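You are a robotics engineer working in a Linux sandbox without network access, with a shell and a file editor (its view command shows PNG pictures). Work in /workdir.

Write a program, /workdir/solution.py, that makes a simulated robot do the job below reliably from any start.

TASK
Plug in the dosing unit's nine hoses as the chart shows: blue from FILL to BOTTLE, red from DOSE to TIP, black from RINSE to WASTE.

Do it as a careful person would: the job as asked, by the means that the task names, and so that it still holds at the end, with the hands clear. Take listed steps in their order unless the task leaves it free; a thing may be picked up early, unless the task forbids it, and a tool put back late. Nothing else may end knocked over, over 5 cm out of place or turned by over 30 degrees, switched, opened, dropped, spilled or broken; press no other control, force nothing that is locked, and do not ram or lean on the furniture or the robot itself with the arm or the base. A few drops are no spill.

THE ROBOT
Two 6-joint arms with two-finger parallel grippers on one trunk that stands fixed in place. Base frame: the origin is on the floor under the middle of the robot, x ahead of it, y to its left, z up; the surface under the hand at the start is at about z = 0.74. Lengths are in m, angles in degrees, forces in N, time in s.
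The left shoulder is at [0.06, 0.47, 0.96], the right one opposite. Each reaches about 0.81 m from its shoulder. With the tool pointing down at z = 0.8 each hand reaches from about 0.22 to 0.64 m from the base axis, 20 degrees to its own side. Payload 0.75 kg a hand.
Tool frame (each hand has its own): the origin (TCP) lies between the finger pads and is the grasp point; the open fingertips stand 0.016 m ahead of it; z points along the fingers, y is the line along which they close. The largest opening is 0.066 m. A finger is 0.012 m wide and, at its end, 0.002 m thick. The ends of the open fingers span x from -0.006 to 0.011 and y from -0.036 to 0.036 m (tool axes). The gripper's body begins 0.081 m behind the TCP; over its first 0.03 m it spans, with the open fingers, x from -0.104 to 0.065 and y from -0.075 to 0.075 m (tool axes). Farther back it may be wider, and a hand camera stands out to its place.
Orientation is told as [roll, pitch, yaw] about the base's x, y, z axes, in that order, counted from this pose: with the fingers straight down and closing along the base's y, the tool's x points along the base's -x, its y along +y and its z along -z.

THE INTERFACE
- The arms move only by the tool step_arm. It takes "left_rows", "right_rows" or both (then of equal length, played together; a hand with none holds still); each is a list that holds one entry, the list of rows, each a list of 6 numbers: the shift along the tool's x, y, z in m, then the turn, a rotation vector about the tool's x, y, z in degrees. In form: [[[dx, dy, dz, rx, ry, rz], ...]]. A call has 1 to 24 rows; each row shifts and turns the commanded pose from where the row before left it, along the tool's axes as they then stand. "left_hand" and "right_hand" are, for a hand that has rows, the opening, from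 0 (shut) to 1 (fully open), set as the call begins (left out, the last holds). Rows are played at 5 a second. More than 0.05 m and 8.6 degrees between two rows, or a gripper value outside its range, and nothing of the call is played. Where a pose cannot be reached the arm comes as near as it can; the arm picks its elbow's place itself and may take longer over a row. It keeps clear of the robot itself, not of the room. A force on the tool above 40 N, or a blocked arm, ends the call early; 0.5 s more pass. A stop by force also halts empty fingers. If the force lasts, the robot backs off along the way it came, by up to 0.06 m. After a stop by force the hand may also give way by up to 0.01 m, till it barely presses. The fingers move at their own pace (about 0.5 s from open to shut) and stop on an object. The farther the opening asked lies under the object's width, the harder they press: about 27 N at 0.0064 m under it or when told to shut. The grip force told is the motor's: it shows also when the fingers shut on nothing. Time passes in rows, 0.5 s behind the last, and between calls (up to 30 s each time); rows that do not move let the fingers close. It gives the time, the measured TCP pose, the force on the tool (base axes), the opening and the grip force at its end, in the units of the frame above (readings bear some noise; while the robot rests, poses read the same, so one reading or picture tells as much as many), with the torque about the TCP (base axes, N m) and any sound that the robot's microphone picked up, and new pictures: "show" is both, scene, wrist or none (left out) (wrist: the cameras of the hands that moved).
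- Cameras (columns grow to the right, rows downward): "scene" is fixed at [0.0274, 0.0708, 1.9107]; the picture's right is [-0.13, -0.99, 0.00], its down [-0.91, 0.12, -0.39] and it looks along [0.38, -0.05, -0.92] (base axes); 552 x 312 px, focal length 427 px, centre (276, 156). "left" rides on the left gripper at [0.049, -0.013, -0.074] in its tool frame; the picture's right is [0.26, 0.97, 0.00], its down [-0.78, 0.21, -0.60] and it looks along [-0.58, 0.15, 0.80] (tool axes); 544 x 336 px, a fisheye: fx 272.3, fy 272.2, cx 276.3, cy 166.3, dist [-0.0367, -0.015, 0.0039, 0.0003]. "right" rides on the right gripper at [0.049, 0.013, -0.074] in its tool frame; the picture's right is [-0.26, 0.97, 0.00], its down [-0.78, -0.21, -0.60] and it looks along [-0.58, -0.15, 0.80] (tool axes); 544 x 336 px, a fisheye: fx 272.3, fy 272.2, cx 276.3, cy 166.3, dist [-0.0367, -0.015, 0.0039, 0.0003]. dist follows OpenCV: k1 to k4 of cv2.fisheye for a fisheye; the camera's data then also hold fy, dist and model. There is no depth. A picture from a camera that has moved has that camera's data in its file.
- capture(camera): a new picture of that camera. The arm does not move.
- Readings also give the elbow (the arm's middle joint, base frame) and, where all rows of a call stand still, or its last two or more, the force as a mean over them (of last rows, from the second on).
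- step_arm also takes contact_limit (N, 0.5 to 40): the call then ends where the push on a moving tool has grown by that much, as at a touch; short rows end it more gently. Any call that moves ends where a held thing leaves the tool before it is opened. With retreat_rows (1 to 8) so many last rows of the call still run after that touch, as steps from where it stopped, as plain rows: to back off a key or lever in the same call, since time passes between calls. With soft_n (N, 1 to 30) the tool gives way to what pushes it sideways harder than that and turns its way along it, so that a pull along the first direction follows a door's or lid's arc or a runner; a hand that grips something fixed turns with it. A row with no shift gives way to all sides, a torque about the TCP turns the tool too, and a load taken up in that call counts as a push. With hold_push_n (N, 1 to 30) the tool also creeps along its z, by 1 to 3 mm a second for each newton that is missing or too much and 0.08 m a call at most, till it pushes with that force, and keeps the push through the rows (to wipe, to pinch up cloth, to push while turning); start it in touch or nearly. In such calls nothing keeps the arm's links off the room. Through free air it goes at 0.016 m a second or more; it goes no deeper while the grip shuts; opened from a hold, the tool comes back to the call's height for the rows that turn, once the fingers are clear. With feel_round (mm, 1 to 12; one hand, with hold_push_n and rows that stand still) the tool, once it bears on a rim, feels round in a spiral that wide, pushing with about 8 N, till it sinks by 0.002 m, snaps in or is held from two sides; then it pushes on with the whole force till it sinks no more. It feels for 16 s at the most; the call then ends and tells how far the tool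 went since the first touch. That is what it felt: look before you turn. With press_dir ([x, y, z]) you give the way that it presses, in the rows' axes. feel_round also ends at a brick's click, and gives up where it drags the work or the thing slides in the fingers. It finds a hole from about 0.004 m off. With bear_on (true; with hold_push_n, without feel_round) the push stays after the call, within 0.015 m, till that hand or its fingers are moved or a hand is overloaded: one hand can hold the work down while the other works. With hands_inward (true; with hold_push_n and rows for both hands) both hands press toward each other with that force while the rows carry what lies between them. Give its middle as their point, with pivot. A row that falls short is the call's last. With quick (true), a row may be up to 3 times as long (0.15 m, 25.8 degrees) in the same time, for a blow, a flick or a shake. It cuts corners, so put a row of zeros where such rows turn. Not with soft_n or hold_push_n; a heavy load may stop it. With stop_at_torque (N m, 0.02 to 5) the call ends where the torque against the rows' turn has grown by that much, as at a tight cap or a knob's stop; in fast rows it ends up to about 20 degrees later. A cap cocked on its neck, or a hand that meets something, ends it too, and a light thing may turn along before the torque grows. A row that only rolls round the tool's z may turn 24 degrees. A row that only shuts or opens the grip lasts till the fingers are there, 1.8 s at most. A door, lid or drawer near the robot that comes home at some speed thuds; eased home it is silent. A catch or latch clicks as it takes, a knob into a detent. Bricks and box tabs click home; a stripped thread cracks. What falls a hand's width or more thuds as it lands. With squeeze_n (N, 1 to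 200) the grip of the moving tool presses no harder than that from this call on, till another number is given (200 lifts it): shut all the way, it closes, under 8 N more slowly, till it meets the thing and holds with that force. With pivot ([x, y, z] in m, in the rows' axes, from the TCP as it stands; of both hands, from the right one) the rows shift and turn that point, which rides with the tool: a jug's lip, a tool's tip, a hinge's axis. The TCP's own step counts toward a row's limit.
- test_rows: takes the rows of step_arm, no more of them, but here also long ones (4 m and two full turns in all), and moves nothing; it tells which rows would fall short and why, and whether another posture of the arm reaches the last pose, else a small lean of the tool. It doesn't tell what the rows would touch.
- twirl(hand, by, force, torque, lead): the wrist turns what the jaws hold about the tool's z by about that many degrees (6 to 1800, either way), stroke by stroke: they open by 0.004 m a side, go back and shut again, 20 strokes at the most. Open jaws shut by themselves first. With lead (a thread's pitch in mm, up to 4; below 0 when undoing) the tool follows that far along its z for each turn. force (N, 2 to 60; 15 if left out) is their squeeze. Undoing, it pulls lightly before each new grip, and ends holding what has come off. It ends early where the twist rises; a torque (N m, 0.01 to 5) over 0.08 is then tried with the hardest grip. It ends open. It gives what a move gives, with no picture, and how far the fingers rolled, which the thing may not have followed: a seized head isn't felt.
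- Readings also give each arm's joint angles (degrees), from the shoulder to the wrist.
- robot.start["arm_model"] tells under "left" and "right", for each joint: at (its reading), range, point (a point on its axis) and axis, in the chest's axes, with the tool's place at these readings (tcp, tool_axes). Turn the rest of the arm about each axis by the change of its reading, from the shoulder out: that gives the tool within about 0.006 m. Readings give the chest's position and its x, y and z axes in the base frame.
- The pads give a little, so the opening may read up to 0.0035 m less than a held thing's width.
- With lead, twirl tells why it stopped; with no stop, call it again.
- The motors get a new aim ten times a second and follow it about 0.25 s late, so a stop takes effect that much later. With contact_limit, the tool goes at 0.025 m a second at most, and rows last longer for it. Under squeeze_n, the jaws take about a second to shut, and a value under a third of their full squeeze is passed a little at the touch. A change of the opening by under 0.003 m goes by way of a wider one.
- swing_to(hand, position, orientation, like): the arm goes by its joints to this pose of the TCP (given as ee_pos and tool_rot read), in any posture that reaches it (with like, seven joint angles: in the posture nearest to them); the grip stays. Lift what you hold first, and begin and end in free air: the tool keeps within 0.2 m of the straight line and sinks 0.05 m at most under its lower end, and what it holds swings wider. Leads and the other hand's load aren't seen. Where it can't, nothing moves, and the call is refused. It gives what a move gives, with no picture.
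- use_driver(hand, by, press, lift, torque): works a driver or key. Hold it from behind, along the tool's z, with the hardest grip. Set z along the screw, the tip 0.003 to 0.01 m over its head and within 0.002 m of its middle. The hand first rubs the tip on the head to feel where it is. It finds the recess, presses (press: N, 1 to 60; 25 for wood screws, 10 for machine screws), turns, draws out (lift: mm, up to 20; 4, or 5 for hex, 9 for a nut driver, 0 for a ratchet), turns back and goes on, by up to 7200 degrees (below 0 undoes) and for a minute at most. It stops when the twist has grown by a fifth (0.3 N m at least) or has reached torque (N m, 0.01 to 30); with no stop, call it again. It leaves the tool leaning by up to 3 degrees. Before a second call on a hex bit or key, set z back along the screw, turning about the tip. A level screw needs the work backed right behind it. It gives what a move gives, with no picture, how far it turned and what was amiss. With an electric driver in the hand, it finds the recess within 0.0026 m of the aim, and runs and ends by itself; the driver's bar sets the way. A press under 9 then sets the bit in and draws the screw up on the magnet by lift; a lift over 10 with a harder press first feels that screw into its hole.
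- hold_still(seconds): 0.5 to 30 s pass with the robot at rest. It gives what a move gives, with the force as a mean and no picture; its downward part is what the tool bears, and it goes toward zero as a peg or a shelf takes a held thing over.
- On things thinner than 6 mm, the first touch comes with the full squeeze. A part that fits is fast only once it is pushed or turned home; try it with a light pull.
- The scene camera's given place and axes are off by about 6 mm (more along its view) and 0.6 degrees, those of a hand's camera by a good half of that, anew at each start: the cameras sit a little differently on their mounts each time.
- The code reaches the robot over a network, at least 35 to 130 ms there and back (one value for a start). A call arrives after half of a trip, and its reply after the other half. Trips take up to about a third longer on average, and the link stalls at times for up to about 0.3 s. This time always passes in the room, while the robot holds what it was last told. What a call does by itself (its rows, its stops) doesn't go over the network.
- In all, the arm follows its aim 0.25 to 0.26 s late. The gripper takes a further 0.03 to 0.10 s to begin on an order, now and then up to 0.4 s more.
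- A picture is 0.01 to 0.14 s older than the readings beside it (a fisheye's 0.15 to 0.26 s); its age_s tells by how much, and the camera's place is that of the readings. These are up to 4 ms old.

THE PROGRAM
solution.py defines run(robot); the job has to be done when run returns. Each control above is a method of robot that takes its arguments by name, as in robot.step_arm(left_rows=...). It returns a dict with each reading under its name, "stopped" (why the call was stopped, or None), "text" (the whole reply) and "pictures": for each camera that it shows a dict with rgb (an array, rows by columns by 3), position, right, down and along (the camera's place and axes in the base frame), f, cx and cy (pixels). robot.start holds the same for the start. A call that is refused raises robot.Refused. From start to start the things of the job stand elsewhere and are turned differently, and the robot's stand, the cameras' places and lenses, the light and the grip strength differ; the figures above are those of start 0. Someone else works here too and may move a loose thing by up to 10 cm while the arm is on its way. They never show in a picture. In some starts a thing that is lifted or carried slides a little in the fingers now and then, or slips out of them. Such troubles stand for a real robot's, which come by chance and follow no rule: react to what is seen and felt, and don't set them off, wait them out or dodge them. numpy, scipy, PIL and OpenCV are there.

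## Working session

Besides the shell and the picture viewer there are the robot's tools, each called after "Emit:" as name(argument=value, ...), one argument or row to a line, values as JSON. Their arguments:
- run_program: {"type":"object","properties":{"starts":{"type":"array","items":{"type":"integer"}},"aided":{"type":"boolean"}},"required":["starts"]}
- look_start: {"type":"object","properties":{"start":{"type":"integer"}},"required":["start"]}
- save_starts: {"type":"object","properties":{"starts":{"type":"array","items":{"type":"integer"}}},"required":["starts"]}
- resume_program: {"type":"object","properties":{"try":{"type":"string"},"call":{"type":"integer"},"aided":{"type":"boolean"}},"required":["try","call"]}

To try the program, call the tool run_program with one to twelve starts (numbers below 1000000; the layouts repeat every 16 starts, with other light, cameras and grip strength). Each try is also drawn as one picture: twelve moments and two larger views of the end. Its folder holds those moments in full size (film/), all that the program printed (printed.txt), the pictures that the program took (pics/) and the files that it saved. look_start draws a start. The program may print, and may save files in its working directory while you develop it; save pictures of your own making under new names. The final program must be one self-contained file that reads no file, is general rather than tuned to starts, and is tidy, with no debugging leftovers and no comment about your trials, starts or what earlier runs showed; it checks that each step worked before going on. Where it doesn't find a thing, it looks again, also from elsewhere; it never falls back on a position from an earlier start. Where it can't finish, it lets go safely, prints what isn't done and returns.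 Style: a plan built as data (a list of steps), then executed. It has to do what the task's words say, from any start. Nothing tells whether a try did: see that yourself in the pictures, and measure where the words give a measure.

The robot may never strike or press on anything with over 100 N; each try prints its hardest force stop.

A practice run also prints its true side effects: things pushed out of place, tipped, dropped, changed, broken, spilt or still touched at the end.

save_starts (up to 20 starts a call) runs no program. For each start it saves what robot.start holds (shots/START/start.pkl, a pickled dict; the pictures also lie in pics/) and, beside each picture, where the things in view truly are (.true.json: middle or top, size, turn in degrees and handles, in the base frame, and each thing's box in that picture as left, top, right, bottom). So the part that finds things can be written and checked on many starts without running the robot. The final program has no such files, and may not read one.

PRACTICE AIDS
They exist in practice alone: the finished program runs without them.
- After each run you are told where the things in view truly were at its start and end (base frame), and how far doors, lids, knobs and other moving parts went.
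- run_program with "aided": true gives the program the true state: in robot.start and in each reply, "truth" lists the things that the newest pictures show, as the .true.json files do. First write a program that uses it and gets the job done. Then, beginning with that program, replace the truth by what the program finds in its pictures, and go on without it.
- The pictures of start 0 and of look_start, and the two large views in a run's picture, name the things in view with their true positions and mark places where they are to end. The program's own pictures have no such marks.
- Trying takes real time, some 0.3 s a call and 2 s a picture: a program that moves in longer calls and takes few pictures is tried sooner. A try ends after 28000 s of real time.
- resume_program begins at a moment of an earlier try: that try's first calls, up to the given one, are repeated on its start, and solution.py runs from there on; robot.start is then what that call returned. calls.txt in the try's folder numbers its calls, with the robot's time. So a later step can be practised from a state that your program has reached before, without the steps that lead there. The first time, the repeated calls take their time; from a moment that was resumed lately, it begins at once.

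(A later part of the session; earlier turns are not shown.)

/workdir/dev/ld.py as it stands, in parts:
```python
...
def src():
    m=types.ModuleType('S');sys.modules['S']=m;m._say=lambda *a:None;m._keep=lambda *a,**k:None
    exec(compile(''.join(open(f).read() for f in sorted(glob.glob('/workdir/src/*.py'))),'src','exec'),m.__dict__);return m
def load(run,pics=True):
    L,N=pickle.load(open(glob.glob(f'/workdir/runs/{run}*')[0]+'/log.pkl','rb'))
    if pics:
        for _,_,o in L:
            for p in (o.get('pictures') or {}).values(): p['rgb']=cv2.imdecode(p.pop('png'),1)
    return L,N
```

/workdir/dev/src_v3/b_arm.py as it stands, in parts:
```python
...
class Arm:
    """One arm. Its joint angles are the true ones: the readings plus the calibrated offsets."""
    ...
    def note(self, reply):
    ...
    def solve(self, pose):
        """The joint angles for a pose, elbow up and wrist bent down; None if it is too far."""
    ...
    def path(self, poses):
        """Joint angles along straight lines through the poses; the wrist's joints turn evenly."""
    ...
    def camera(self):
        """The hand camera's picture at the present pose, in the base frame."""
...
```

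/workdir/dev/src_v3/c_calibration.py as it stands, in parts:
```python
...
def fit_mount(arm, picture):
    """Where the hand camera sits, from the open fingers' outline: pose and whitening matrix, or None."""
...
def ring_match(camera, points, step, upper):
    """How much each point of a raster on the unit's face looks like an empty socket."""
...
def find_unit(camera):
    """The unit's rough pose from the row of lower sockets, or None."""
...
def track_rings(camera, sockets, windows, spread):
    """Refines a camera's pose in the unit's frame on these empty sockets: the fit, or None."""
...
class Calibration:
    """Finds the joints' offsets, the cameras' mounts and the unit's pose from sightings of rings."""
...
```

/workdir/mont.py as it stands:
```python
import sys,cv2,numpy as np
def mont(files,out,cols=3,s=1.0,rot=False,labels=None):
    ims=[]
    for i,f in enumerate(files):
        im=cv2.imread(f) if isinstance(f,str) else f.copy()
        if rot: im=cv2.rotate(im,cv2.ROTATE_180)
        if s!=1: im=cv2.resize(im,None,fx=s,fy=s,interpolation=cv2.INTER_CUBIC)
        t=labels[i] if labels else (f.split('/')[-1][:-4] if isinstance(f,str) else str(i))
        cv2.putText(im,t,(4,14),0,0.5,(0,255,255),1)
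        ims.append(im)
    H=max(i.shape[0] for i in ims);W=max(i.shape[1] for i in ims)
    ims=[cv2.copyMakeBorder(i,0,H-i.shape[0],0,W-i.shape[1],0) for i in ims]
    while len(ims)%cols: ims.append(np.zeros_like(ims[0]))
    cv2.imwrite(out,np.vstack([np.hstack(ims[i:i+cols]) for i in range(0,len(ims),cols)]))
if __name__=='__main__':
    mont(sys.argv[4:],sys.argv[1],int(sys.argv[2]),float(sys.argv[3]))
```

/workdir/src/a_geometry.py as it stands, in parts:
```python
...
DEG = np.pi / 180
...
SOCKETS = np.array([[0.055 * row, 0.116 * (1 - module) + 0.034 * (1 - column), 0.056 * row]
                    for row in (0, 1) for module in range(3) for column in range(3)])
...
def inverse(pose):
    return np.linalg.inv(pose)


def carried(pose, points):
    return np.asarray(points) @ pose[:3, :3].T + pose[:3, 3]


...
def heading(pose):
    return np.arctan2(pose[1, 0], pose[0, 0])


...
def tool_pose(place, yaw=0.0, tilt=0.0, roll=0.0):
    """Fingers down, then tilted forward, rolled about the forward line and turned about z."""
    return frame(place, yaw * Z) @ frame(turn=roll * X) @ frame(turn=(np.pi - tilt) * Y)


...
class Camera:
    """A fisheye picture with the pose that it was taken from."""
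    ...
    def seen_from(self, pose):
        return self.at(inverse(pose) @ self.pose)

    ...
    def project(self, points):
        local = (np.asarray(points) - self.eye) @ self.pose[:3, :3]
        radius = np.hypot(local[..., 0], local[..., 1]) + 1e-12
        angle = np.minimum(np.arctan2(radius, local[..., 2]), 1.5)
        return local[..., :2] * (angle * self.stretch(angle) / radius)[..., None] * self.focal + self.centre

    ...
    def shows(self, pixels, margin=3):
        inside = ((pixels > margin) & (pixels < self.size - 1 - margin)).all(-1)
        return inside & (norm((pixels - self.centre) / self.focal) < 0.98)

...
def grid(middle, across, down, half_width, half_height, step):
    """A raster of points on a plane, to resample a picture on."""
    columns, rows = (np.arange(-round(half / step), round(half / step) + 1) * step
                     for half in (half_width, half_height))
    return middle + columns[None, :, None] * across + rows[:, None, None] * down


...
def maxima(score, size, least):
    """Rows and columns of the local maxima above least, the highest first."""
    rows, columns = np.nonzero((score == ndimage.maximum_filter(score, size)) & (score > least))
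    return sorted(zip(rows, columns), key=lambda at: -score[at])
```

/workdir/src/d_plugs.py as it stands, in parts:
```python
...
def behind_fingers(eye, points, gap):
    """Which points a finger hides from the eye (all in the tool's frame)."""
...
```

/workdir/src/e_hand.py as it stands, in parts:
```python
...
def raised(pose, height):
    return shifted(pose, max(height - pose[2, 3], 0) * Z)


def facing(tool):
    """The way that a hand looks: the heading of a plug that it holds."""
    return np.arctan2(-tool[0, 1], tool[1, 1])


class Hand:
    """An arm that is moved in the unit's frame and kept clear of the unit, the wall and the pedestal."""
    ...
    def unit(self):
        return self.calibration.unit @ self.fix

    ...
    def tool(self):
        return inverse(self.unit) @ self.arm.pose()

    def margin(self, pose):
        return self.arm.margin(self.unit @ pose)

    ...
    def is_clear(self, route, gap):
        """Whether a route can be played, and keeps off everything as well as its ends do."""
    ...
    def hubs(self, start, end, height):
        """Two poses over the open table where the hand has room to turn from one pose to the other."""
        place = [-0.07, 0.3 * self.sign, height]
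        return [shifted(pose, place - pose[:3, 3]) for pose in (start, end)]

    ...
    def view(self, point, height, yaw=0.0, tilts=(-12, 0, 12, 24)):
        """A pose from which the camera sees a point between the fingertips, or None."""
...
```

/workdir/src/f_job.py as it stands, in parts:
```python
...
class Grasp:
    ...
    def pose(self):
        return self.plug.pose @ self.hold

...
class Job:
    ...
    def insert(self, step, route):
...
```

```bash
cd /workdir && sed -n 330,620p src/f_job.py; cat dev/harness.py dev/ld.py dev/mk.sh ov.sh
```

```text
                continue
            cost = abs(angle - step.fan) / (20 * DEG) + self.bench.crowding(place)
            cost += sum(2 * np.exp(-(norm(place - other) / 0.04) ** 2) for other in self.laid.values())
            for turn in (0, 20 * DEG):
                pose = frame(place, hand.sign * (np.pi - angle - turn) * Z) @ hold_on(0, 20 * DEG, 0, 0.03)
                cost += 0 if hand.allows(pose, 0.03) and abs(hand.winding(pose)) < 200 * DEG else 2
            options.append((cost, angle, place))
        _, angle, place = min(options)
        _say("landing", min(options)[0], angle / DEG, place * 1000)
        return frame(place, hand.sign * (np.pi - angle - 20 * DEG) * Z)

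    def entry(self, hand, socket, held):
        """The turn of the plug about its axis that leaves the arm most room at a socket."""
        options = []
        for roll in np.array([0, 8, -8, 16, -16, 24, -24]) * DEG:
            poses = [seat(socket, depth) @ frame(turn=roll * X) @ inverse(held) for depth in (-0.015, HOME_DEPTH)]
            if hand.clearance(poses[1], HELD_GAP[1]) > 0.001:
                options.append((min(*map(hand.margin, poses), 10 * DEG) - 0.3 * abs(roll), roll))
        if not options or max(options)[0] < -8 * DEG:
            raise Trouble("the plug sits too askew in the fingers")
        return frame(turn=max(options)[1] * X)

    def carry_loose(self, step, grasp, held, before):
        """Lifts a hose clear, sets its free plug down beside the unit and leads the held one in."""
        hand, start, grip = step.hand, step.hand.tool, inverse(held)
        landing = self.landing(step)[:3, 3]
        inward = direction((before[:3, 3] - 0.03 * X - landing) * [1, 1, 0])
        yaw = np.arctan2(inward[1], inward[0])
        arc = [frame(landing + radius * (np.cos(rise * DEG) * inward + np.sin(rise * DEG) * Z), share * yaw * Z) @ grip
               for radius, rise, share in ((0.262, 78, 1), (0.218, 68, 1), (0.214, 50, 0.9), (0.205, 32, 0.5))]
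        routes = []
        for share, hub in product((0.4, 0.2, 0, -0.2), (False, True)):
            place = start[:3, 3] + share * (grasp.course[-1] - grasp.plug.place)
            place[1:] = np.clip(place[1], -0.42, 0.42), CARRY
            top = shifted(start, place - start[:3, 3])
            routes.append([top, *(hand.hubs(start, arc[0], CARRY) if hub else []), arc[0]])
        hand.go(*hand.first_clear(routes, HELD_GAP[1]), pace=0.7)
        self.laid[step.socket] = landing
        return arc[1:] + [shifted(before, [-0.005, 0, 0.03])]

    def carry_tied(self, step, held, before):
        """The way for the free plug of a seated hose: round in a bow, over the other hoses."""
        hand, grip = step.hand, inverse(held)
        winding = hand.winding(hand.tool)
        side = np.sign(winding)
        lower, upper = SOCKETS[step.partner], SOCKETS[step.socket]
        bow = [frame([-0.065, lower[1] + 0.14 * side, 0.05], side * min(abs(winding), 50 * DEG) * Z) @ grip,
               frame([-0.04, upper[1] + 0.05 * side, 0.088], side * min(abs(winding), 15 * DEG) * Z) @ grip]
        return [pose for pose in bow if hand.allows(pose, HELD_GAP[1])] + [shifted(before, [-0.01, 0, 0.025])]

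    # ------------------------------------------------------------ plugging in

    def align(self, step, camera):
        """Corrects the unit's place from the rings in a picture and measures the plug again."""
        hand = step.hand
        near = [k for k in range(len(SOCKETS)) if k not in self.seated and norm(SOCKETS[k] - SOCKETS[step.socket]) < 0.13]
        camera = camera.at(hand.fix @ camera.pose)
        fit = track_rings(camera, near, (), (0.0007, 0.003))
        _keep("align", side=hand.arm.side, pose=camera.pose, near=near, socket=step.socket, x=None if fit is None else fit.x)
        if fit is not None:
            hand.fix = camera.pose @ inverse(camera.nudged(fit.x).pose)
        _say("  align", None if fit is None else len(fit.fun) - 6, (carried(hand.fix, SOCKETS[step.socket]) - SOCKETS[step.socket]) * 1000)
        return self.in_hand(hand, camera, step.colour)

    def steer(self, hand, mouth, nose):
        """Leads the nose (a point of the tool) up to a socket's mouth; whether it stands well before it."""
        for depth, gain in ((-0.0095, 1.0), (-0.007, 0.8), (-0.0045, 0.7), (-0.0025, 0.6)):
            miss = mouth + depth * X - carried(hand.tool, nose)
            _say("    steer", (carried(hand.tool, nose) - mouth) * 1000)
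            if miss[0] > 0.0005:
                hand.creep(miss * [1, gain, gain], X)
        _say("    steer", (carried(hand.tool, nose) - mouth) * 1000)
        return norm((mouth - carried(hand.tool, nose))[1:]) < 0.0015

    def push(self, hand, mouth, nose):
        """Pushes the nose along the socket's axis, harder while it sticks; whether it snapped in."""
        arm, start = hand.arm, hand.tool
        lead, force, snaps = arm.aim - arm.reading, 0.0, arm.heard("snap")
        line = (mouth + carried(start, nose)) / 2
        depths = [(carried(start, nose) - mouth)[0]]
        while force <= 15 and depths[-1] < HOME_DEPTH + 0.005 and self.holds(hand):
            snapped = arm.heard("snap") > snaps
            goal = [mouth[0] + depths[-1] + 0.0015, *line[1:]]
            try:
                hand.press(shifted(start, goal - carried(start, nose)), lead, nose, (force + snapped) * X)
            except Trouble as trouble:
                _say("    push stopped", trouble)
                break
            depths.append((carried(hand.tool, nose) - mouth)[0])
            _say("    push", force, (carried(hand.tool, nose) - mouth) * 1000, difference(start, hand.tool)[3:] / DEG, arm.force, arm.gap * 1000, arm.heard("snap") - snaps)
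            on_face = force > 7 and depths[-1] < min(0.002, depths[-4] + 0.001)
            if snapped or on_face:
                break
            force += 0.0 if depths[-1] > depths[-2] + 0.001 else 1.5
        return arm.heard("snap") > snaps

    def insert(self, step, route):
        hand, mouth = step.hand, SOCKETS[step.socket]
        camera = hand.go(*route, pace=0.6, look=True)
        asides, sight = [0.0, 0.0013, -0.0013], direction(mouth - camera.eye)
        for _ in range(7):
            held = self.align(step, camera)
            entry = self.entry(hand, step.socket, held) @ inverse(held)
            camera = hand.go(seat(step.socket, -RUN_UP) @ entry, seat(step.socket, -0.012) @ entry, pace=0.2, look=True)
            nose = carried(self.align(step, camera), NOSE * X)
            if self.steer(hand, mouth + asides[0] * Z, nose):
                aside = asides.pop(0)
                if self.push(hand, mouth + aside * Z, nose):
                    _keep("home", side=hand.arm.side, tool=hand.tool, nose=nose, socket=step.socket)
                    return
                hand.relax()
                # Where the nose met the face tells how far along the line of sight it was misjudged.
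                stall = (carried(hand.tool, nose) - mouth)[0]
                if aside == 0:
                    asides.insert(0, np.clip(stall * sight[2] / sight[0], -0.0018, 0.0022))
            camera = hand.go(shifted(hand.tool, (mouth[0] - RUN_UP - carried(hand.tool, nose)[0]) * X), pace=0.15, look=True)
            if not asides:
                break
        raise Trouble("the plug would not go in")

    def release(self, step):
        hand = step.hand
        self.seated[step.socket] = step.colour
        self.laid.pop(step.partner, None)
        if step.partner not in self.seated:
            self.bench.expect(step.colour, SOCKETS[step.socket])
        hand.relax()
        hand.arm.grip(0.025)
        hand.go(shifted(hand.tool, [-0.003, 0, 0.02]), shifted(hand.tool, [-0.02, 0, 0.05]), pace=0.4)
        hand.resync()
        _say("  seated", hand.arm.sounds[-2:])

    def connect(self, step):
        hand = step.hand
        grasp = self.approach(step)
        held = self.pick(hand, grasp)
        before = seat(step.socket, -RUN_UP) @ self.entry(hand, step.socket, held) @ inverse(held)
        if step.partner in self.seated:
            route = self.carry_tied(step, held, before)
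        else:
            route = self.carry_loose(step, grasp, held, before)
        self.insert(step, route + [before])
        self.release(step)

    def pinches(self, step):
        """Places where a hose for a step can be pinched, near its plug first: the tool's pose in the plug's frame."""
        hand, hoses = step.hand, self.candidates(step)
        for index, (plug, course), flip, tilt in product(range(3, 24, 2), hoses, (0, np.pi), (0, 15, -15)):
            along = course[index - 1] - course[index + 1]
            place = frame(course[index], np.arctan2(along[1], along[0]) * Z)
            hold = frame(turn=flip * Z) @ hold_on(0, tilt * DEG, 0, NARROW)
            if (self.bench.room(place, step.colour) > 0.014 and self.bench.at(self.bench.maps[step.colour], course[index]) > 0.5
                    and hand.allows(place @ hold, NARROW) and hand.allows(raised(place @ hold, 0.06), FULL_GAP)):
                yield plug, course, place @ hold, frame(-(BODY + 0.006 * index) * X) @ hold

    def draw_out(self, step):
        """Pinches a hose whose plug cannot be taken where it lies, and lays that plug where there is room."""
        hand, landing = step.hand, self.landing(step)
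        for plug, course, pinch, hold in self.pinches(step):
            down = shifted(landing @ hold, 0.008 * Z)
            if hand.allows(down, NARROW) and abs(hand.winding(down) - hand.winding(pinch)) < np.pi:
                break
        else:
            raise Missing(f"no {step.colour} hose lies where it can be taken")
        _say("draw out", pinch[:3, 3] * 1000, facing(pinch) / DEG, down[:3, 3] * 1000, facing(down) / DEG)
        hand.travel(raised(pinch, 0.05))
        hand.go(shifted(pinch, 0.013 * Z), pace=0.5, gap=NARROW)
        hand.settle(shifted(pinch, 0.013 * Z), 0.0015, 3)
        hand.go(shifted(pinch, 0.002 * Z), pace=0.2)
        hand.touch()
        hand.arm.grip(0.001)
        _say("  pinched", hand.arm.gap * 1000)
        if not 0.002 < hand.arm.gap < 0.009:
            raise Trouble("the fingers did not get the hose")
        height = 0.02 if step.partner in self.seated else 0.1
        hand.go(*hand.first_clear([[raised(pinch, height), raised(down, height), down]], NARROW), pace=0.5)
        self.bench.forget(plug, course)
        self.let_go(step)

    def put_down(self, step):
        """Lays the held plug on the table: below the hand, or where there is room if that is at the unit."""
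        hand, tool = step.hand, step.hand.tool
        place, route = frame([*tool[:2, 3], LYING], facing(tool) * Z), []
        if box_distance(tool[:3, 3], UNIT_BOXES) < 0.05:
            hand.go(shifted(tool, -0.025 * X), pace=0.15)
            place, route = self.landing(step), [raised(shifted(tool, -0.06 * X), 0.05)]
        down = shifted(place @ hold_on(0, 20 * DEG, 0, NARROW), 0.007 * Z)
        hand.go(*hand.first_clear([route + [raised(down, 0.03), down]], HELD_GAP[1]), pace=0.5)

    def let_go(self, step):
        """Opens the hand, takes it up into free air, and notes where to look for what it held."""
        hand = step.hand
        with suppress(Trouble):
            hand.relax()
            hand.arm.grip(max(hand.arm.gap, 0.026))
        if step.socket not in self.seated and hand.tool[2, 3] < TRAVEL:
            self.hints.append(hand.tool[:3, 3])
        self.bench.expect(step.colour, hand.tool[:3, 3])
        for lift in ([0, 0, 0.02], [-0.02, 0, 0.02], [0.02, 0, 0.02]):
            with suppress(Trouble):
                hand.go(raised(shifted(hand.tool, lift), 0.05), pace=0.4)
                hand.resync()
                return

    def recover(self, step):
        """Lays down whatever the hand holds."""
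        if step.socket not in self.seated:
            self.laid.pop(step.socket, None)
            with suppress(Trouble):
                step.hand.relax()
                if self.holds(step.hand):
                    self.put_down(step)
        self.let_go(step)

    # ------------------------------------------------------------ the whole

    def employ(self, hand):
        """Only one hand at a time is over the table's middle."""
        if self.busy not in (None, hand):
            self.busy.park()
        self.busy = hand

    def inspect(self):
        """Looks at each module and strikes the sockets that show no plug off the list."""
        for module, hand in zip(range(len(MODULES)), (0, 0, 1)):
            hand, middle = self.hands[hand], (SOCKETS[3 * module + 1] + SOCKETS[3 * module + 10]) / 2
            self.employ(hand)
            pose = hand.view(middle, 0.17, -hand.sign * 10 * DEG, (12, 20, 5))
            if pose is None:
                continue
            camera = hand.travel(pose, look=True)
            _keep("inspect", side=hand.arm.side, pose=camera.pose, seated=dict(self.seated), module=module)
            for k in [k for k in range(18) if k % 9 // 3 == module]:
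                match = ring_match(camera, grid(SOCKETS[k], Y, Z, 0.013, 0.013, 0.0005), 0.0005, k > 8).max()
                _say("inspect", k, float(match), k in self.seated)
                if match > 0.95 and k in self.seated:
                    self.bench.expect(self.seated.pop(k), SOCKETS[k])

    def attempt(self, step, last_resort):
        self.employ(step.hand)
        _say("=====", step, step.hand.arm.side)
        action = self.connect
        for _ in range(ATTEMPTS + last_resort):
            try:
                action(step)
                action = self.connect
            except Missing as trouble:
                _say("TROUBLE", trouble)
                print(f"{step}: {trouble}")
                if not last_resort or action == self.draw_out:
                    return
                action = self.draw_out
            except Trouble as trouble:
                _say("TROUBLE", trouble)
                print(f"{step}: {trouble}")
                self.recover(step)
                action = self.connect
            finally:
                step.hand.fix = np.eye(4)
            if step.socket in self.seated:
                return

    def execute(self, steps):
        """Works through the steps. One that fails gets another turn after the others of its row of sockets."""
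        self.partners = {a: b for step in steps for a, b in ((step.socket, step.partner), (step.partner, step.socket))}
        rows = [list(row) for _, row in groupby(steps, key=lambda step: (step.socket // 3, step.hand))]
        for _ in range(ROUNDS):
            for row in rows:
                for last_resort, step in product((False, True), row):
                    if step.socket not in self.seated and (step.partner in self.seated or not step.upper):
                        self.attempt(step, last_resort)
            self.inspect()
            if len(self.seated) == len(steps):
                return


def run(robot):
    job, steps = Job(robot), []
    try:
        job.prepare()
        steps = job.plan()[:_STEPS]
        job.execute(steps)
    except Trouble as trouble:
        _say("GAVE UP", trouble)
        print(f"Stopped: {trouble}")
    with suppress(Trouble):
        job.employ(None)
    left = [str(step) for step in steps if step.socket not in job.seated]
    print("Not done: " + (", ".join(left) or "all hoses") if left or not steps else "All nine hoses are plugged in.")


# ==== development harness
import pickle as _pickle, time as _time, traceback as _tb, os as _os
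np.set_printoptions(linewidth=220, suppress=True, precision=2)
_LOG = []; _NOTES = []
class _Logged:
    def __init__(s, robot):
        s._r = robot; s.start = robot.start; s.Refused = robot.Refused; _LOG.append(('start', {}, robot.start))
    def __getattr__(s, name):
        def call(**k):
            o = getattr(s._r, name)(**k); _LOG.append((name, k, o)); return o
        return call
def _say(*a):
    t = [o['time'] for _, _, o in _LOG if 'time' in o][-1]
    _OUT.write(f'[{len(_LOG)-1} {t}] ' + ' '.join(str(np.round(x, 2)) if isinstance(x, (float, np.ndarray)) else str(x) for x in a) + '\n'); _OUT.flush()
def _keep(kind, **k): _NOTES.append((kind, len(_LOG) - 1, k))
_run = run
def run(robot):
    global _OUT
    _OUT = open('dbg.txt', 'w'); t = _time.time()
    try: _run(_Logged(robot))
    except BaseException:
        _OUT.write(_tb.format_exc()); raise
    finally:
        _say('wall', _time.time() - t, 'cpu', _time.process_time())
        for _, _, o in _LOG:
            for p in (o.get('pictures') or {}).values():
                if 'rgb' in p: p['png'] = cv2.imencode('.png', p.pop('rgb'))[1]
        _pickle.dump((_LOG, _NOTES), open('log.pkl', 'wb'))
import pickle,cv2,sys,glob,numpy as np,types
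np.set_printoptions(linewidth=220,suppress=True,precision=2)
sys.path.insert(0,'/workdir')
from mont import mont
def src():
    m=types.ModuleType('S');sys.modules['S']=m;m._say=lambda *a:None;m._keep=lambda *a,**k:None
    exec(compile(''.join(open(f).read() for f in sorted(glob.glob('/workdir/src/*.py'))),'src','exec'),m.__dict__);return m
def load(run,pics=True):
    L,N=pickle.load(open(glob.glob(f'/workdir/runs/{run}*')[0]+'/log.pkl','rb'))
    if pics:
        for _,_,o in L:
            for p in (o.get('pictures') or {}).values(): p['rgb']=cv2.imdecode(p.pop('png'),1)
    return L,N
#!/bin/bash
cd /workdir; cat src/*.py dev/harness.py > solution.py; echo "_STEPS = ${1:-99}" >> solution.py; python3 -m py_compile solution.py
#!/bin/bash
for r in "$@"; do echo "## $r"; grep -E "TROUBLE|GAVE|wall|SLID|search|draw out|pinched|stopped" runs/$r/dbg.txt | uniq | cut -c1-170; grep inspect runs/$r/dbg.txt | awk '{printf "%s:%s%s ", $4,$5,($6=="True"?"":"!")} END {print ""}'; done
```

```bash
cd /workdir && cat > t40.py <<'E'
import sys; sys.path.insert(0,'dev')
from ld import *
S=src()
L,N=load(sys.argv[1])
class R: start=L[0][2]
for side in ('left',):
    arm=S.Arm(R,side)
    m=S.fit_mount(arm,L[0][2]['pictures'][side]); print('mount',m is not None)
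    for c in (3,4,5):
        arm.note(L[c][2]); cam=arm.camera()
        u=S.find_unit(cam); print(c,'unit',None if u is None else u[:3,3], S.fit_mount(arm,cam.picture) is not None, cam.eye)
        for d in (0.36,0.43,0.52):
            pts=S.grid([d,cam.eye[1],S.TABLE+S.SOCKET_HEIGHT],S.Y,S.Z,0.36,0.11,0.001)
            mt=S.ring_match(cam,pts,0.001,False); sp=S.maxima(mt,9,0.4)[:30]
            print(d,[(round(float(mt[a]),2),tuple(cam.project(pts[a]).round().astype(int))) for a in sp[:16]])
        if u is not None:
            print(S.track_rings(cam.seen_from(u),range(18),(0.014,0.005),(0.02,0.06)) is not None)
ims=[cv2.resize(L[c][2]['pictures']['left']['rgb'][...,::-1],None,fx=1.7,fy=1.7,interpolation=cv2.INTER_CUBIC) for c in (3,5)]
cv2.imwrite('v/a.png',np.hstack(ims))
E
python3 t40.py 017_start8 | sed 's/np.int64//g'; cat runs/017_start8/dbg.txt | head; cat runs/017_start9/dbg.txt; ls shots | head -30
```

```text
mount True
3 unit None True [0.22 0.15 1.02]
0.36 [(0.66, ((121), (82))), (0.66, ((140), (81))), (0.65, ((99), (84))), (0.63, ((85), (84))), (0.61, ((242), (85))), (0.61, ((73), (84))), (0.59, ((217), (83))), (0.55, ((334), (15))), (0.53, ((529), (136))), (0.52, ((258), (70))), (0.51, ((191), (65))), (0.51, ((113), (68))), (0.5, ((382), (23))), (0.5, ((509), (129))), (0.5, ((517), (132))), (0.5, ((482), (85)))]
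0.43 [(0.92, ((243), (86))), (0.89, ((216), (84))), (0.81, ((139), (82))), (0.78, ((121), (82))), (0.77, ((98), (84))), (0.73, ((236), (108))), (0.62, ((311), (155))), (0.62, ((85), (85))), (0.61, ((217), (106))), (0.6, ((203), (105))), (0.56, ((259), (70))), (0.54, ((528), (171))), (0.54, ((515), (171))), (0.53, ((113), (68))), (0.53, ((510), (129))), (0.53, ((339), (92)))]
0.52 [(0.79, ((202), (104))), (0.74, ((235), (108))), (0.73, ((203), (92))), (0.66, ((217), (106))), (0.61, ((340), (174))), (0.61, ((313), (155))), (0.6, ((220), (93))), (0.58, ((293), (99))), (0.57, ((309), (156))), (0.56, ((185), (144))), (0.56, ((340), (120))), (0.56, ((498), (195))), (0.56, ((236), (95))), (0.56, ((360), (118))), (0.56, ((236), (150))), (0.55, ((340), (147)))]
4 unit None True [0.24 0.19 1.06]
0.36 [(0.67, ((135), (50))), (0.64, ((92), (43))), (0.64, ((109), (46))), (0.63, ((180), (58))), (0.63, ((157), (53))), (0.62, ((48), (39))), (0.62, ((59), (40))), (0.61, ((77), (42))), (0.56, ((196), (47))), (0.52, ((379), (44))), (0.52, ((214), (35))), (0.5, ((316), (18))), (0.5, ((335), (71))), (0.5, ((167), (41))), (0.48, ((147), (38))), (0.48, ((332), (79)))]
0.43 [(0.86, ((156), (54))), (0.84, ((179), (58))), (0.83, ((135), (50))), (0.79, ((109), (46))), (0.78, ((92), (44))), (0.74, ((77), (42))), (0.7, ((167), (76))), (0.67, ((154), (73))), (0.63, ((66), (58))), (0.62, ((301), (138))), (0.62, ((104), (63))), (0.6, ((131), (68))), (0.59, ((86), (60))), (0.58, ((93), (62))), (0.57, ((454), (148))), (0.56, ((400), (96)))]
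0.52 [(0.75, ((167), (76))), (0.68, ((140), (70))), (0.67, ((154), (73))), (0.65, ((237), (144))), (0.64, ((302), (139))), (0.63, ((435), (208))), (0.62, ((262), (169))), (0.61, ((132), (68))), (0.59, ((198), (161))), (0.59, ((75), (96))), (0.58, ((310), (171))), (0.58, ((265), (116))), (0.57, ((104), (64))), (0.57, ((231), (118))), (0.56, ((173), (78))), (0.56, ((263), (129)))]
5 unit None True [0.21 0.08 1.07]
0.36 [(0.65, ((292), (73))), (0.65, ((342), (70))), (0.65, ((216), (83))), (0.65, ((257), (77))), (0.65, ((317), (71))), (0.63, ((237), (80))), (0.56, ((417), (20))), (0.55, ((415), (43))), (0.55, ((448), (52))), (0.52, ((349), (55))), (0.52, ((416), (51))), (0.51, ((192), (75))), (0.51, ((265), (61))), (0.51, ((275), (61))), (0.5, ((363), (38))), (0.49, ((198), (26)))]
0.43 [(0.88, ((342), (70))), (0.88, ((317), (71))), (0.86, ((258), (77))), (0.85, ((292), (73))), (0.83, ((236), (80))), (0.8, ((216), (83))), (0.78, ((326), (89))), (0.71, ((341), (90))), (0.7, ((286), (93))), (0.68, ((233), (99))), (0.68, ((212), (102))), (0.62, ((256), (96))), (0.6, ((241), (97))), (0.6, ((299), (92))), (0.59, ((449), (52))), (0.59, ((311), (91)))]
0.52 [(0.8, ((326), (90))), (0.71, ((233), (99))), (0.7, ((286), (94))), (0.69, ((212), (101))), (0.69, ((249), (96))), (0.69, ((241), (97))), (0.67, ((341), (89))), (0.66, ((257), (96))), (0.65, ((313), (90))), (0.64, ((426), (147))), (0.63, ((296), (92))), (0.62, ((284), (82))), (0.6, ((264), (95))), (0.59, ((396), (118))), (0.59, ((325), (78))), (0.59, ((262), (132)))]
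[5 12.6] GAVE UP the unit was not found
Traceback (most recent call last):
  File "solution.py", line 1727, in run
    try: _run(_Logged(robot))
         ~~~~^^^^^^^^^^^^^^^^
  File "solution.py", line 1703, in run
    job.employ(None)
    ~~~~~~~~~~^^^^^^
  File "solution.py", line 1636, in employ
    self.busy.park()
[9 26.6] calibrated left 6 [ 0.    0.21 -0.02  2.98 -0.79  0.93] [ 437.47 -116.86  775.24] 3.91 dict_keys([0, 1, 2])
[11 34.7] GAVE UP the left hand finds no free way
[11 34.7] wall 55.67 cpu 3.33
0
1
10
11
12
13
14
15
2
3
4
5
6
7
8
9
```

View /workdir/v/a.png

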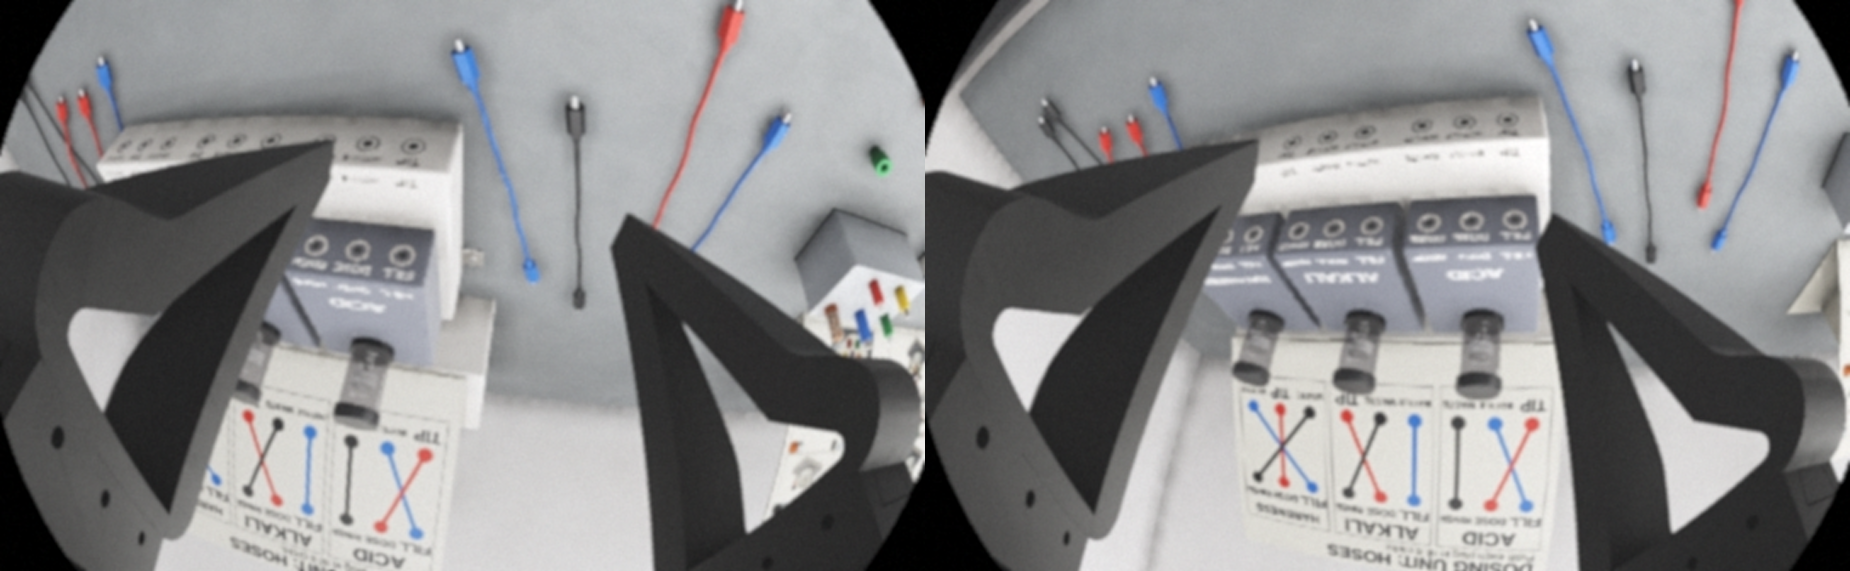

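```bash
cd /workdir && cat > t41.py <<'E'
import sys; sys.path.insert(0,'dev')
from ld import *
S=src(); DEG=S.DEG
L,N=load('017_start9')
class R: start=L[0][2]
arm=S.Arm(R,'left'); arm.offsets=np.array([0,0.21,-0.02,2.98,-0.79,0.93])*DEG
looks=[k for kind,c,k in N if kind=='look']
arm.note(L[11][2])
cal=S.Calibration([arm]); cal.unit=arm.pose()@np.linalg.inv(looks[-1]['tool']); print(cal.unit[:3,3],S.heading(cal.unit)/DEG,len(looks))
h=S.Hand(arm,cal)
print('tool',h.tool[:3,3],S.facing(h.tool)/DEG, arm.joints/DEG)
for x,y in S.STATIONS:
    p=h.view([x,y,S.LYING],0.26); print((x,y),None if p is None else (p[:3,3],S.facing(p)/DEG,h.margin(p)/DEG,arm.solve(h.unit@p)/DEG))
    if p is None: continue
    st=h.tool
    for height in (S.TRAVEL,0.18,0.25):
        up,over=S.raised(st,height),S.raised(p,height)
        for r in ([up,over,p],[up,*h.hubs(st,p,height),over,p]):
            print('   ',height,len(r),h.is_clear(r,0.066),[round(h.margin(q)/DEG,1) for q in r])
E
python3 t41.py | sed 's/np.float64//g'; grep -n "step_arm\|swing" runs/017_start9/calls.txt | tail -5 | cut -c1-200
```

```text
[ 0.44 -0.12  0.78] 1.0162814925937964 2
tool [0.07 0.25 0.09] 0.531368003355634 [-34.85  61.    26.74  -7.21 101.95 -37.3 ]
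(-0.13, 0.25) (array([-0.17,  0.23,  0.15]), (-0.0), (33.153033065167385), array([-56.39,  18.86,  91.53, -10.39,  76.37, -54.35]))
    0.115 3 False [(-2.8), (33.2), (33.2)]
    0.115 5 False [(-2.8), (32.8), (32.8), (33.2), (33.2)]
    0.18 3 False [-180.0, (31.5), (33.2)]
    0.18 5 False [-180.0, (29.5), (29.5), (31.5), (33.2)]
    0.25 3 False [-180.0, (25.4), (33.2)]
    0.25 5 False [-180.0, (21.5), (21.5), (25.4), (33.2)]
(0.1, 0.26) (array([0.01, 0.23, 0.16]), (-0.0), (18.388034163992717), array([-42.77,  35.22,  62.  ,  -0.01,  82.78, -43.78]))
    0.115 3 False [(-2.8), (18.4), (18.4)]
    0.115 5 False [(-2.8), (32.8), (36.8), (18.4), (18.4)]
    0.18 3 False [-180.0, (16.7), (18.4)]
    0.18 5 False [-180.0, (29.5), (33.5), (16.7), (18.4)]
    0.25 3 False [-180.0, (8.8), (18.4)]
    0.25 5 False [-180.0, (21.5), (28.3), (8.8), (18.4)]
(0.1, 0.42) (array([0.06, 0.4 , 0.15]), (-0.0), (22.244639506831252), array([-21.89,  32.21,  69.71,  -4.65,  89.16, -22.38]))
    0.115 3 False [(-2.8), (22.2), (22.2)]
    0.115 5 False [(-2.8), (32.8), (32.8), (22.2), (22.2)]
    0.18 3 False [-180.0, (20.2), (22.2)]
    0.18 5 False [-180.0, (29.5), (29.5), (20.2), (22.2)]
    0.25 3 False [-180.0, (11.6), (22.2)]
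    0.25 5 False [-180.0, (21.5), (21.5), (11.6), (22.2)]
(-0.13, 0.42) (array([-0.17,  0.4 ,  0.15]), (-0.0), (48.21114175872517), array([-38.93,  -3.42, 121.86,  -8.12,  71.  , -36.66]))
    0.115 3 False [(-2.8), (48.2), (48.2)]
    0.115 5 False [(-2.8), (32.8), (32.8), (48.2), (48.2)]
    0.18 3 False [-180.0, (42.2), (48.2)]
    0.18 5 False [-180.0, (29.5), (29.5), (42.2), (48.2)]
    0.25 3 False [-180.0, (28.6), (48.2)]
    0.25 5 False [-180.0, (21.5), (21.5), (28.6), (48.2)]
7:7 19.8 s step_arm
8:8 22.8 s step_arm
9:9 26.6 s step_arm
10:10 30.5 s step_arm
11:11 34.7 s step_arm
```

```bash
cd /workdir && cat > t42.py <<'E'
import sys; sys.path.insert(0,'dev')
from ld import *
S=src(); DEG=S.DEG
L,N=load('017_start8',False)
class R: start=L[0][2]
for side in ('left','right'):
    p=dict(L[0][2]['pictures'][side]); p['rgb']=np.zeros((336,544,3))
    arm=S.Arm(R,side)
    for back,z,yaw,tilt in [(0.16,0.97,0,30),(0.16,0.97,15,30),(0.16,0.94,0,30),(0.16,0.94,15,30),(0.14,0.94,15,22),(0.14,0.94,0,22),(0.12,0.94,15,15),(0.13,0.96,15,24)]:
        out=[]
        for y in (0,-0.1,0.1):
            pose=S.tool_pose([0.45-back,y,z],-arm.sign*yaw*DEG,tilt*DEG)
            cam=S.Camera(p,pose@arm.mount)
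            res=[]
            for dx in (-0.04,0,0.04):
              for dy in (-0.06,0,0.06):
                pts=S.SOCKETS[:9]+[0.45+dx,y+dy,0.774]
                px=cam.project(pts); inv=S.inverse(pose)
                ok=cam.shows(px,10)&~S.behind_fingers(S.carried(inv,cam.eye),S.carried(inv,pts),0.066)
                res.append(ok.sum())
            out.append((round(arm.margin(pose)/DEG),''.join(map(str,res))))
        pts=S.SOCKETS[:9]+[0.45,y,0.774]
        print(side,back,z,yaw,tilt,out,cam.project(pts[[0,4,8]]).round().tolist(), 'graze',round(np.degrees(np.arctan2(0.45-cam.eye[0],cam.eye[2]-0.774))))
E
python3 t42.py | sed 's/np.float64//g'
```

```text
left 0.16 0.97 0 30 [(24, '999999999'), (-180, '999999999'), (37, '999999999')] [[377.0, 98.0], [268.0, 66.0], [154.0, 45.0]] graze 45
left 0.16 0.97 15 30 [(28, '999999689'), (6, '999999689'), (40, '999999689')] [[417.0, 88.0], [302.0, 71.0], [188.0, 67.0]] graze 45
left 0.16 0.94 0 30 [(26, '999999756'), (-3, '999999756'), (39, '999999756')] [[379.0, 116.0], [264.0, 84.0], [144.0, 62.0]] graze 49
left 0.16 0.94 15 30 [(29, '999879588'), (10, '999879588'), (36, '999879588')] [[421.0, 107.0], [300.0, 89.0], [180.0, 84.0]] graze 49
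left 0.14 0.94 15 22 [(25, '999679567'), (0, '999679567'), (38, '999679567')] [[418.0, 116.0], [294.0, 103.0], [170.0, 100.0]] graze 44
left 0.14 0.94 0 22 [(22, '999865655'), (-180, '999865655'), (36, '999865655')] [[380.0, 131.0], [261.0, 98.0], [137.0, 75.0]] graze 44
left 0.12 0.94 15 15 [(21, '888478567'), (-180, '888478567'), (35, '888478567')] [[417.0, 122.0], [288.0, 112.0], [160.0, 111.0]] graze 40
left 0.13 0.96 15 24 [(24, '999999679'), (-180, '999999679'), (37, '999999679')] [[419.0, 94.0], [297.0, 78.0], [175.0, 77.0]] graze 41
right 0.16 0.97 0 30 [(24, '999999999'), (37, '999999999'), (-180, '999999999')] [[400.0, 46.0], [285.0, 66.0], [176.0, 98.0]] graze 45
right 0.16 0.97 15 30 [(28, '999999987'), (40, '999999987'), (6, '999999987')] [[366.0, 68.0], [251.0, 71.0], [136.0, 88.0]] graze 45
right 0.16 0.94 0 30 [(25, '999999657'), (39, '999999657'), (-3, '999999657')] [[409.0, 62.0], [289.0, 84.0], [174.0, 116.0]] graze 49
right 0.16 0.94 15 30 [(29, '999978885'), (36, '999978885'), (10, '999978885')] [[373.0, 84.0], [253.0, 89.0], [132.0, 106.0]] graze 49
right 0.14 0.94 15 22 [(25, '999976765'), (38, '999976765'), (0, '999976765')] [[384.0, 100.0], [260.0, 103.0], [135.0, 116.0]] graze 45
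right 0.14 0.94 0 22 [(22, '999678556'), (36, '999678556'), (-180, '999678556')] [[416.0, 76.0], [292.0, 98.0], [173.0, 131.0]] graze 44
right 0.12 0.94 15 15 [(21, '888875765'), (35, '888875765'), (-180, '888875765')] [[393.0, 112.0], [265.0, 112.0], [136.0, 122.0]] graze 40
right 0.13 0.96 15 24 [(24, '999999976'), (37, '999999976'), (-180, '999999976')] [[379.0, 77.0], [257.0, 78.0], [134.0, 94.0]] graze 41
```

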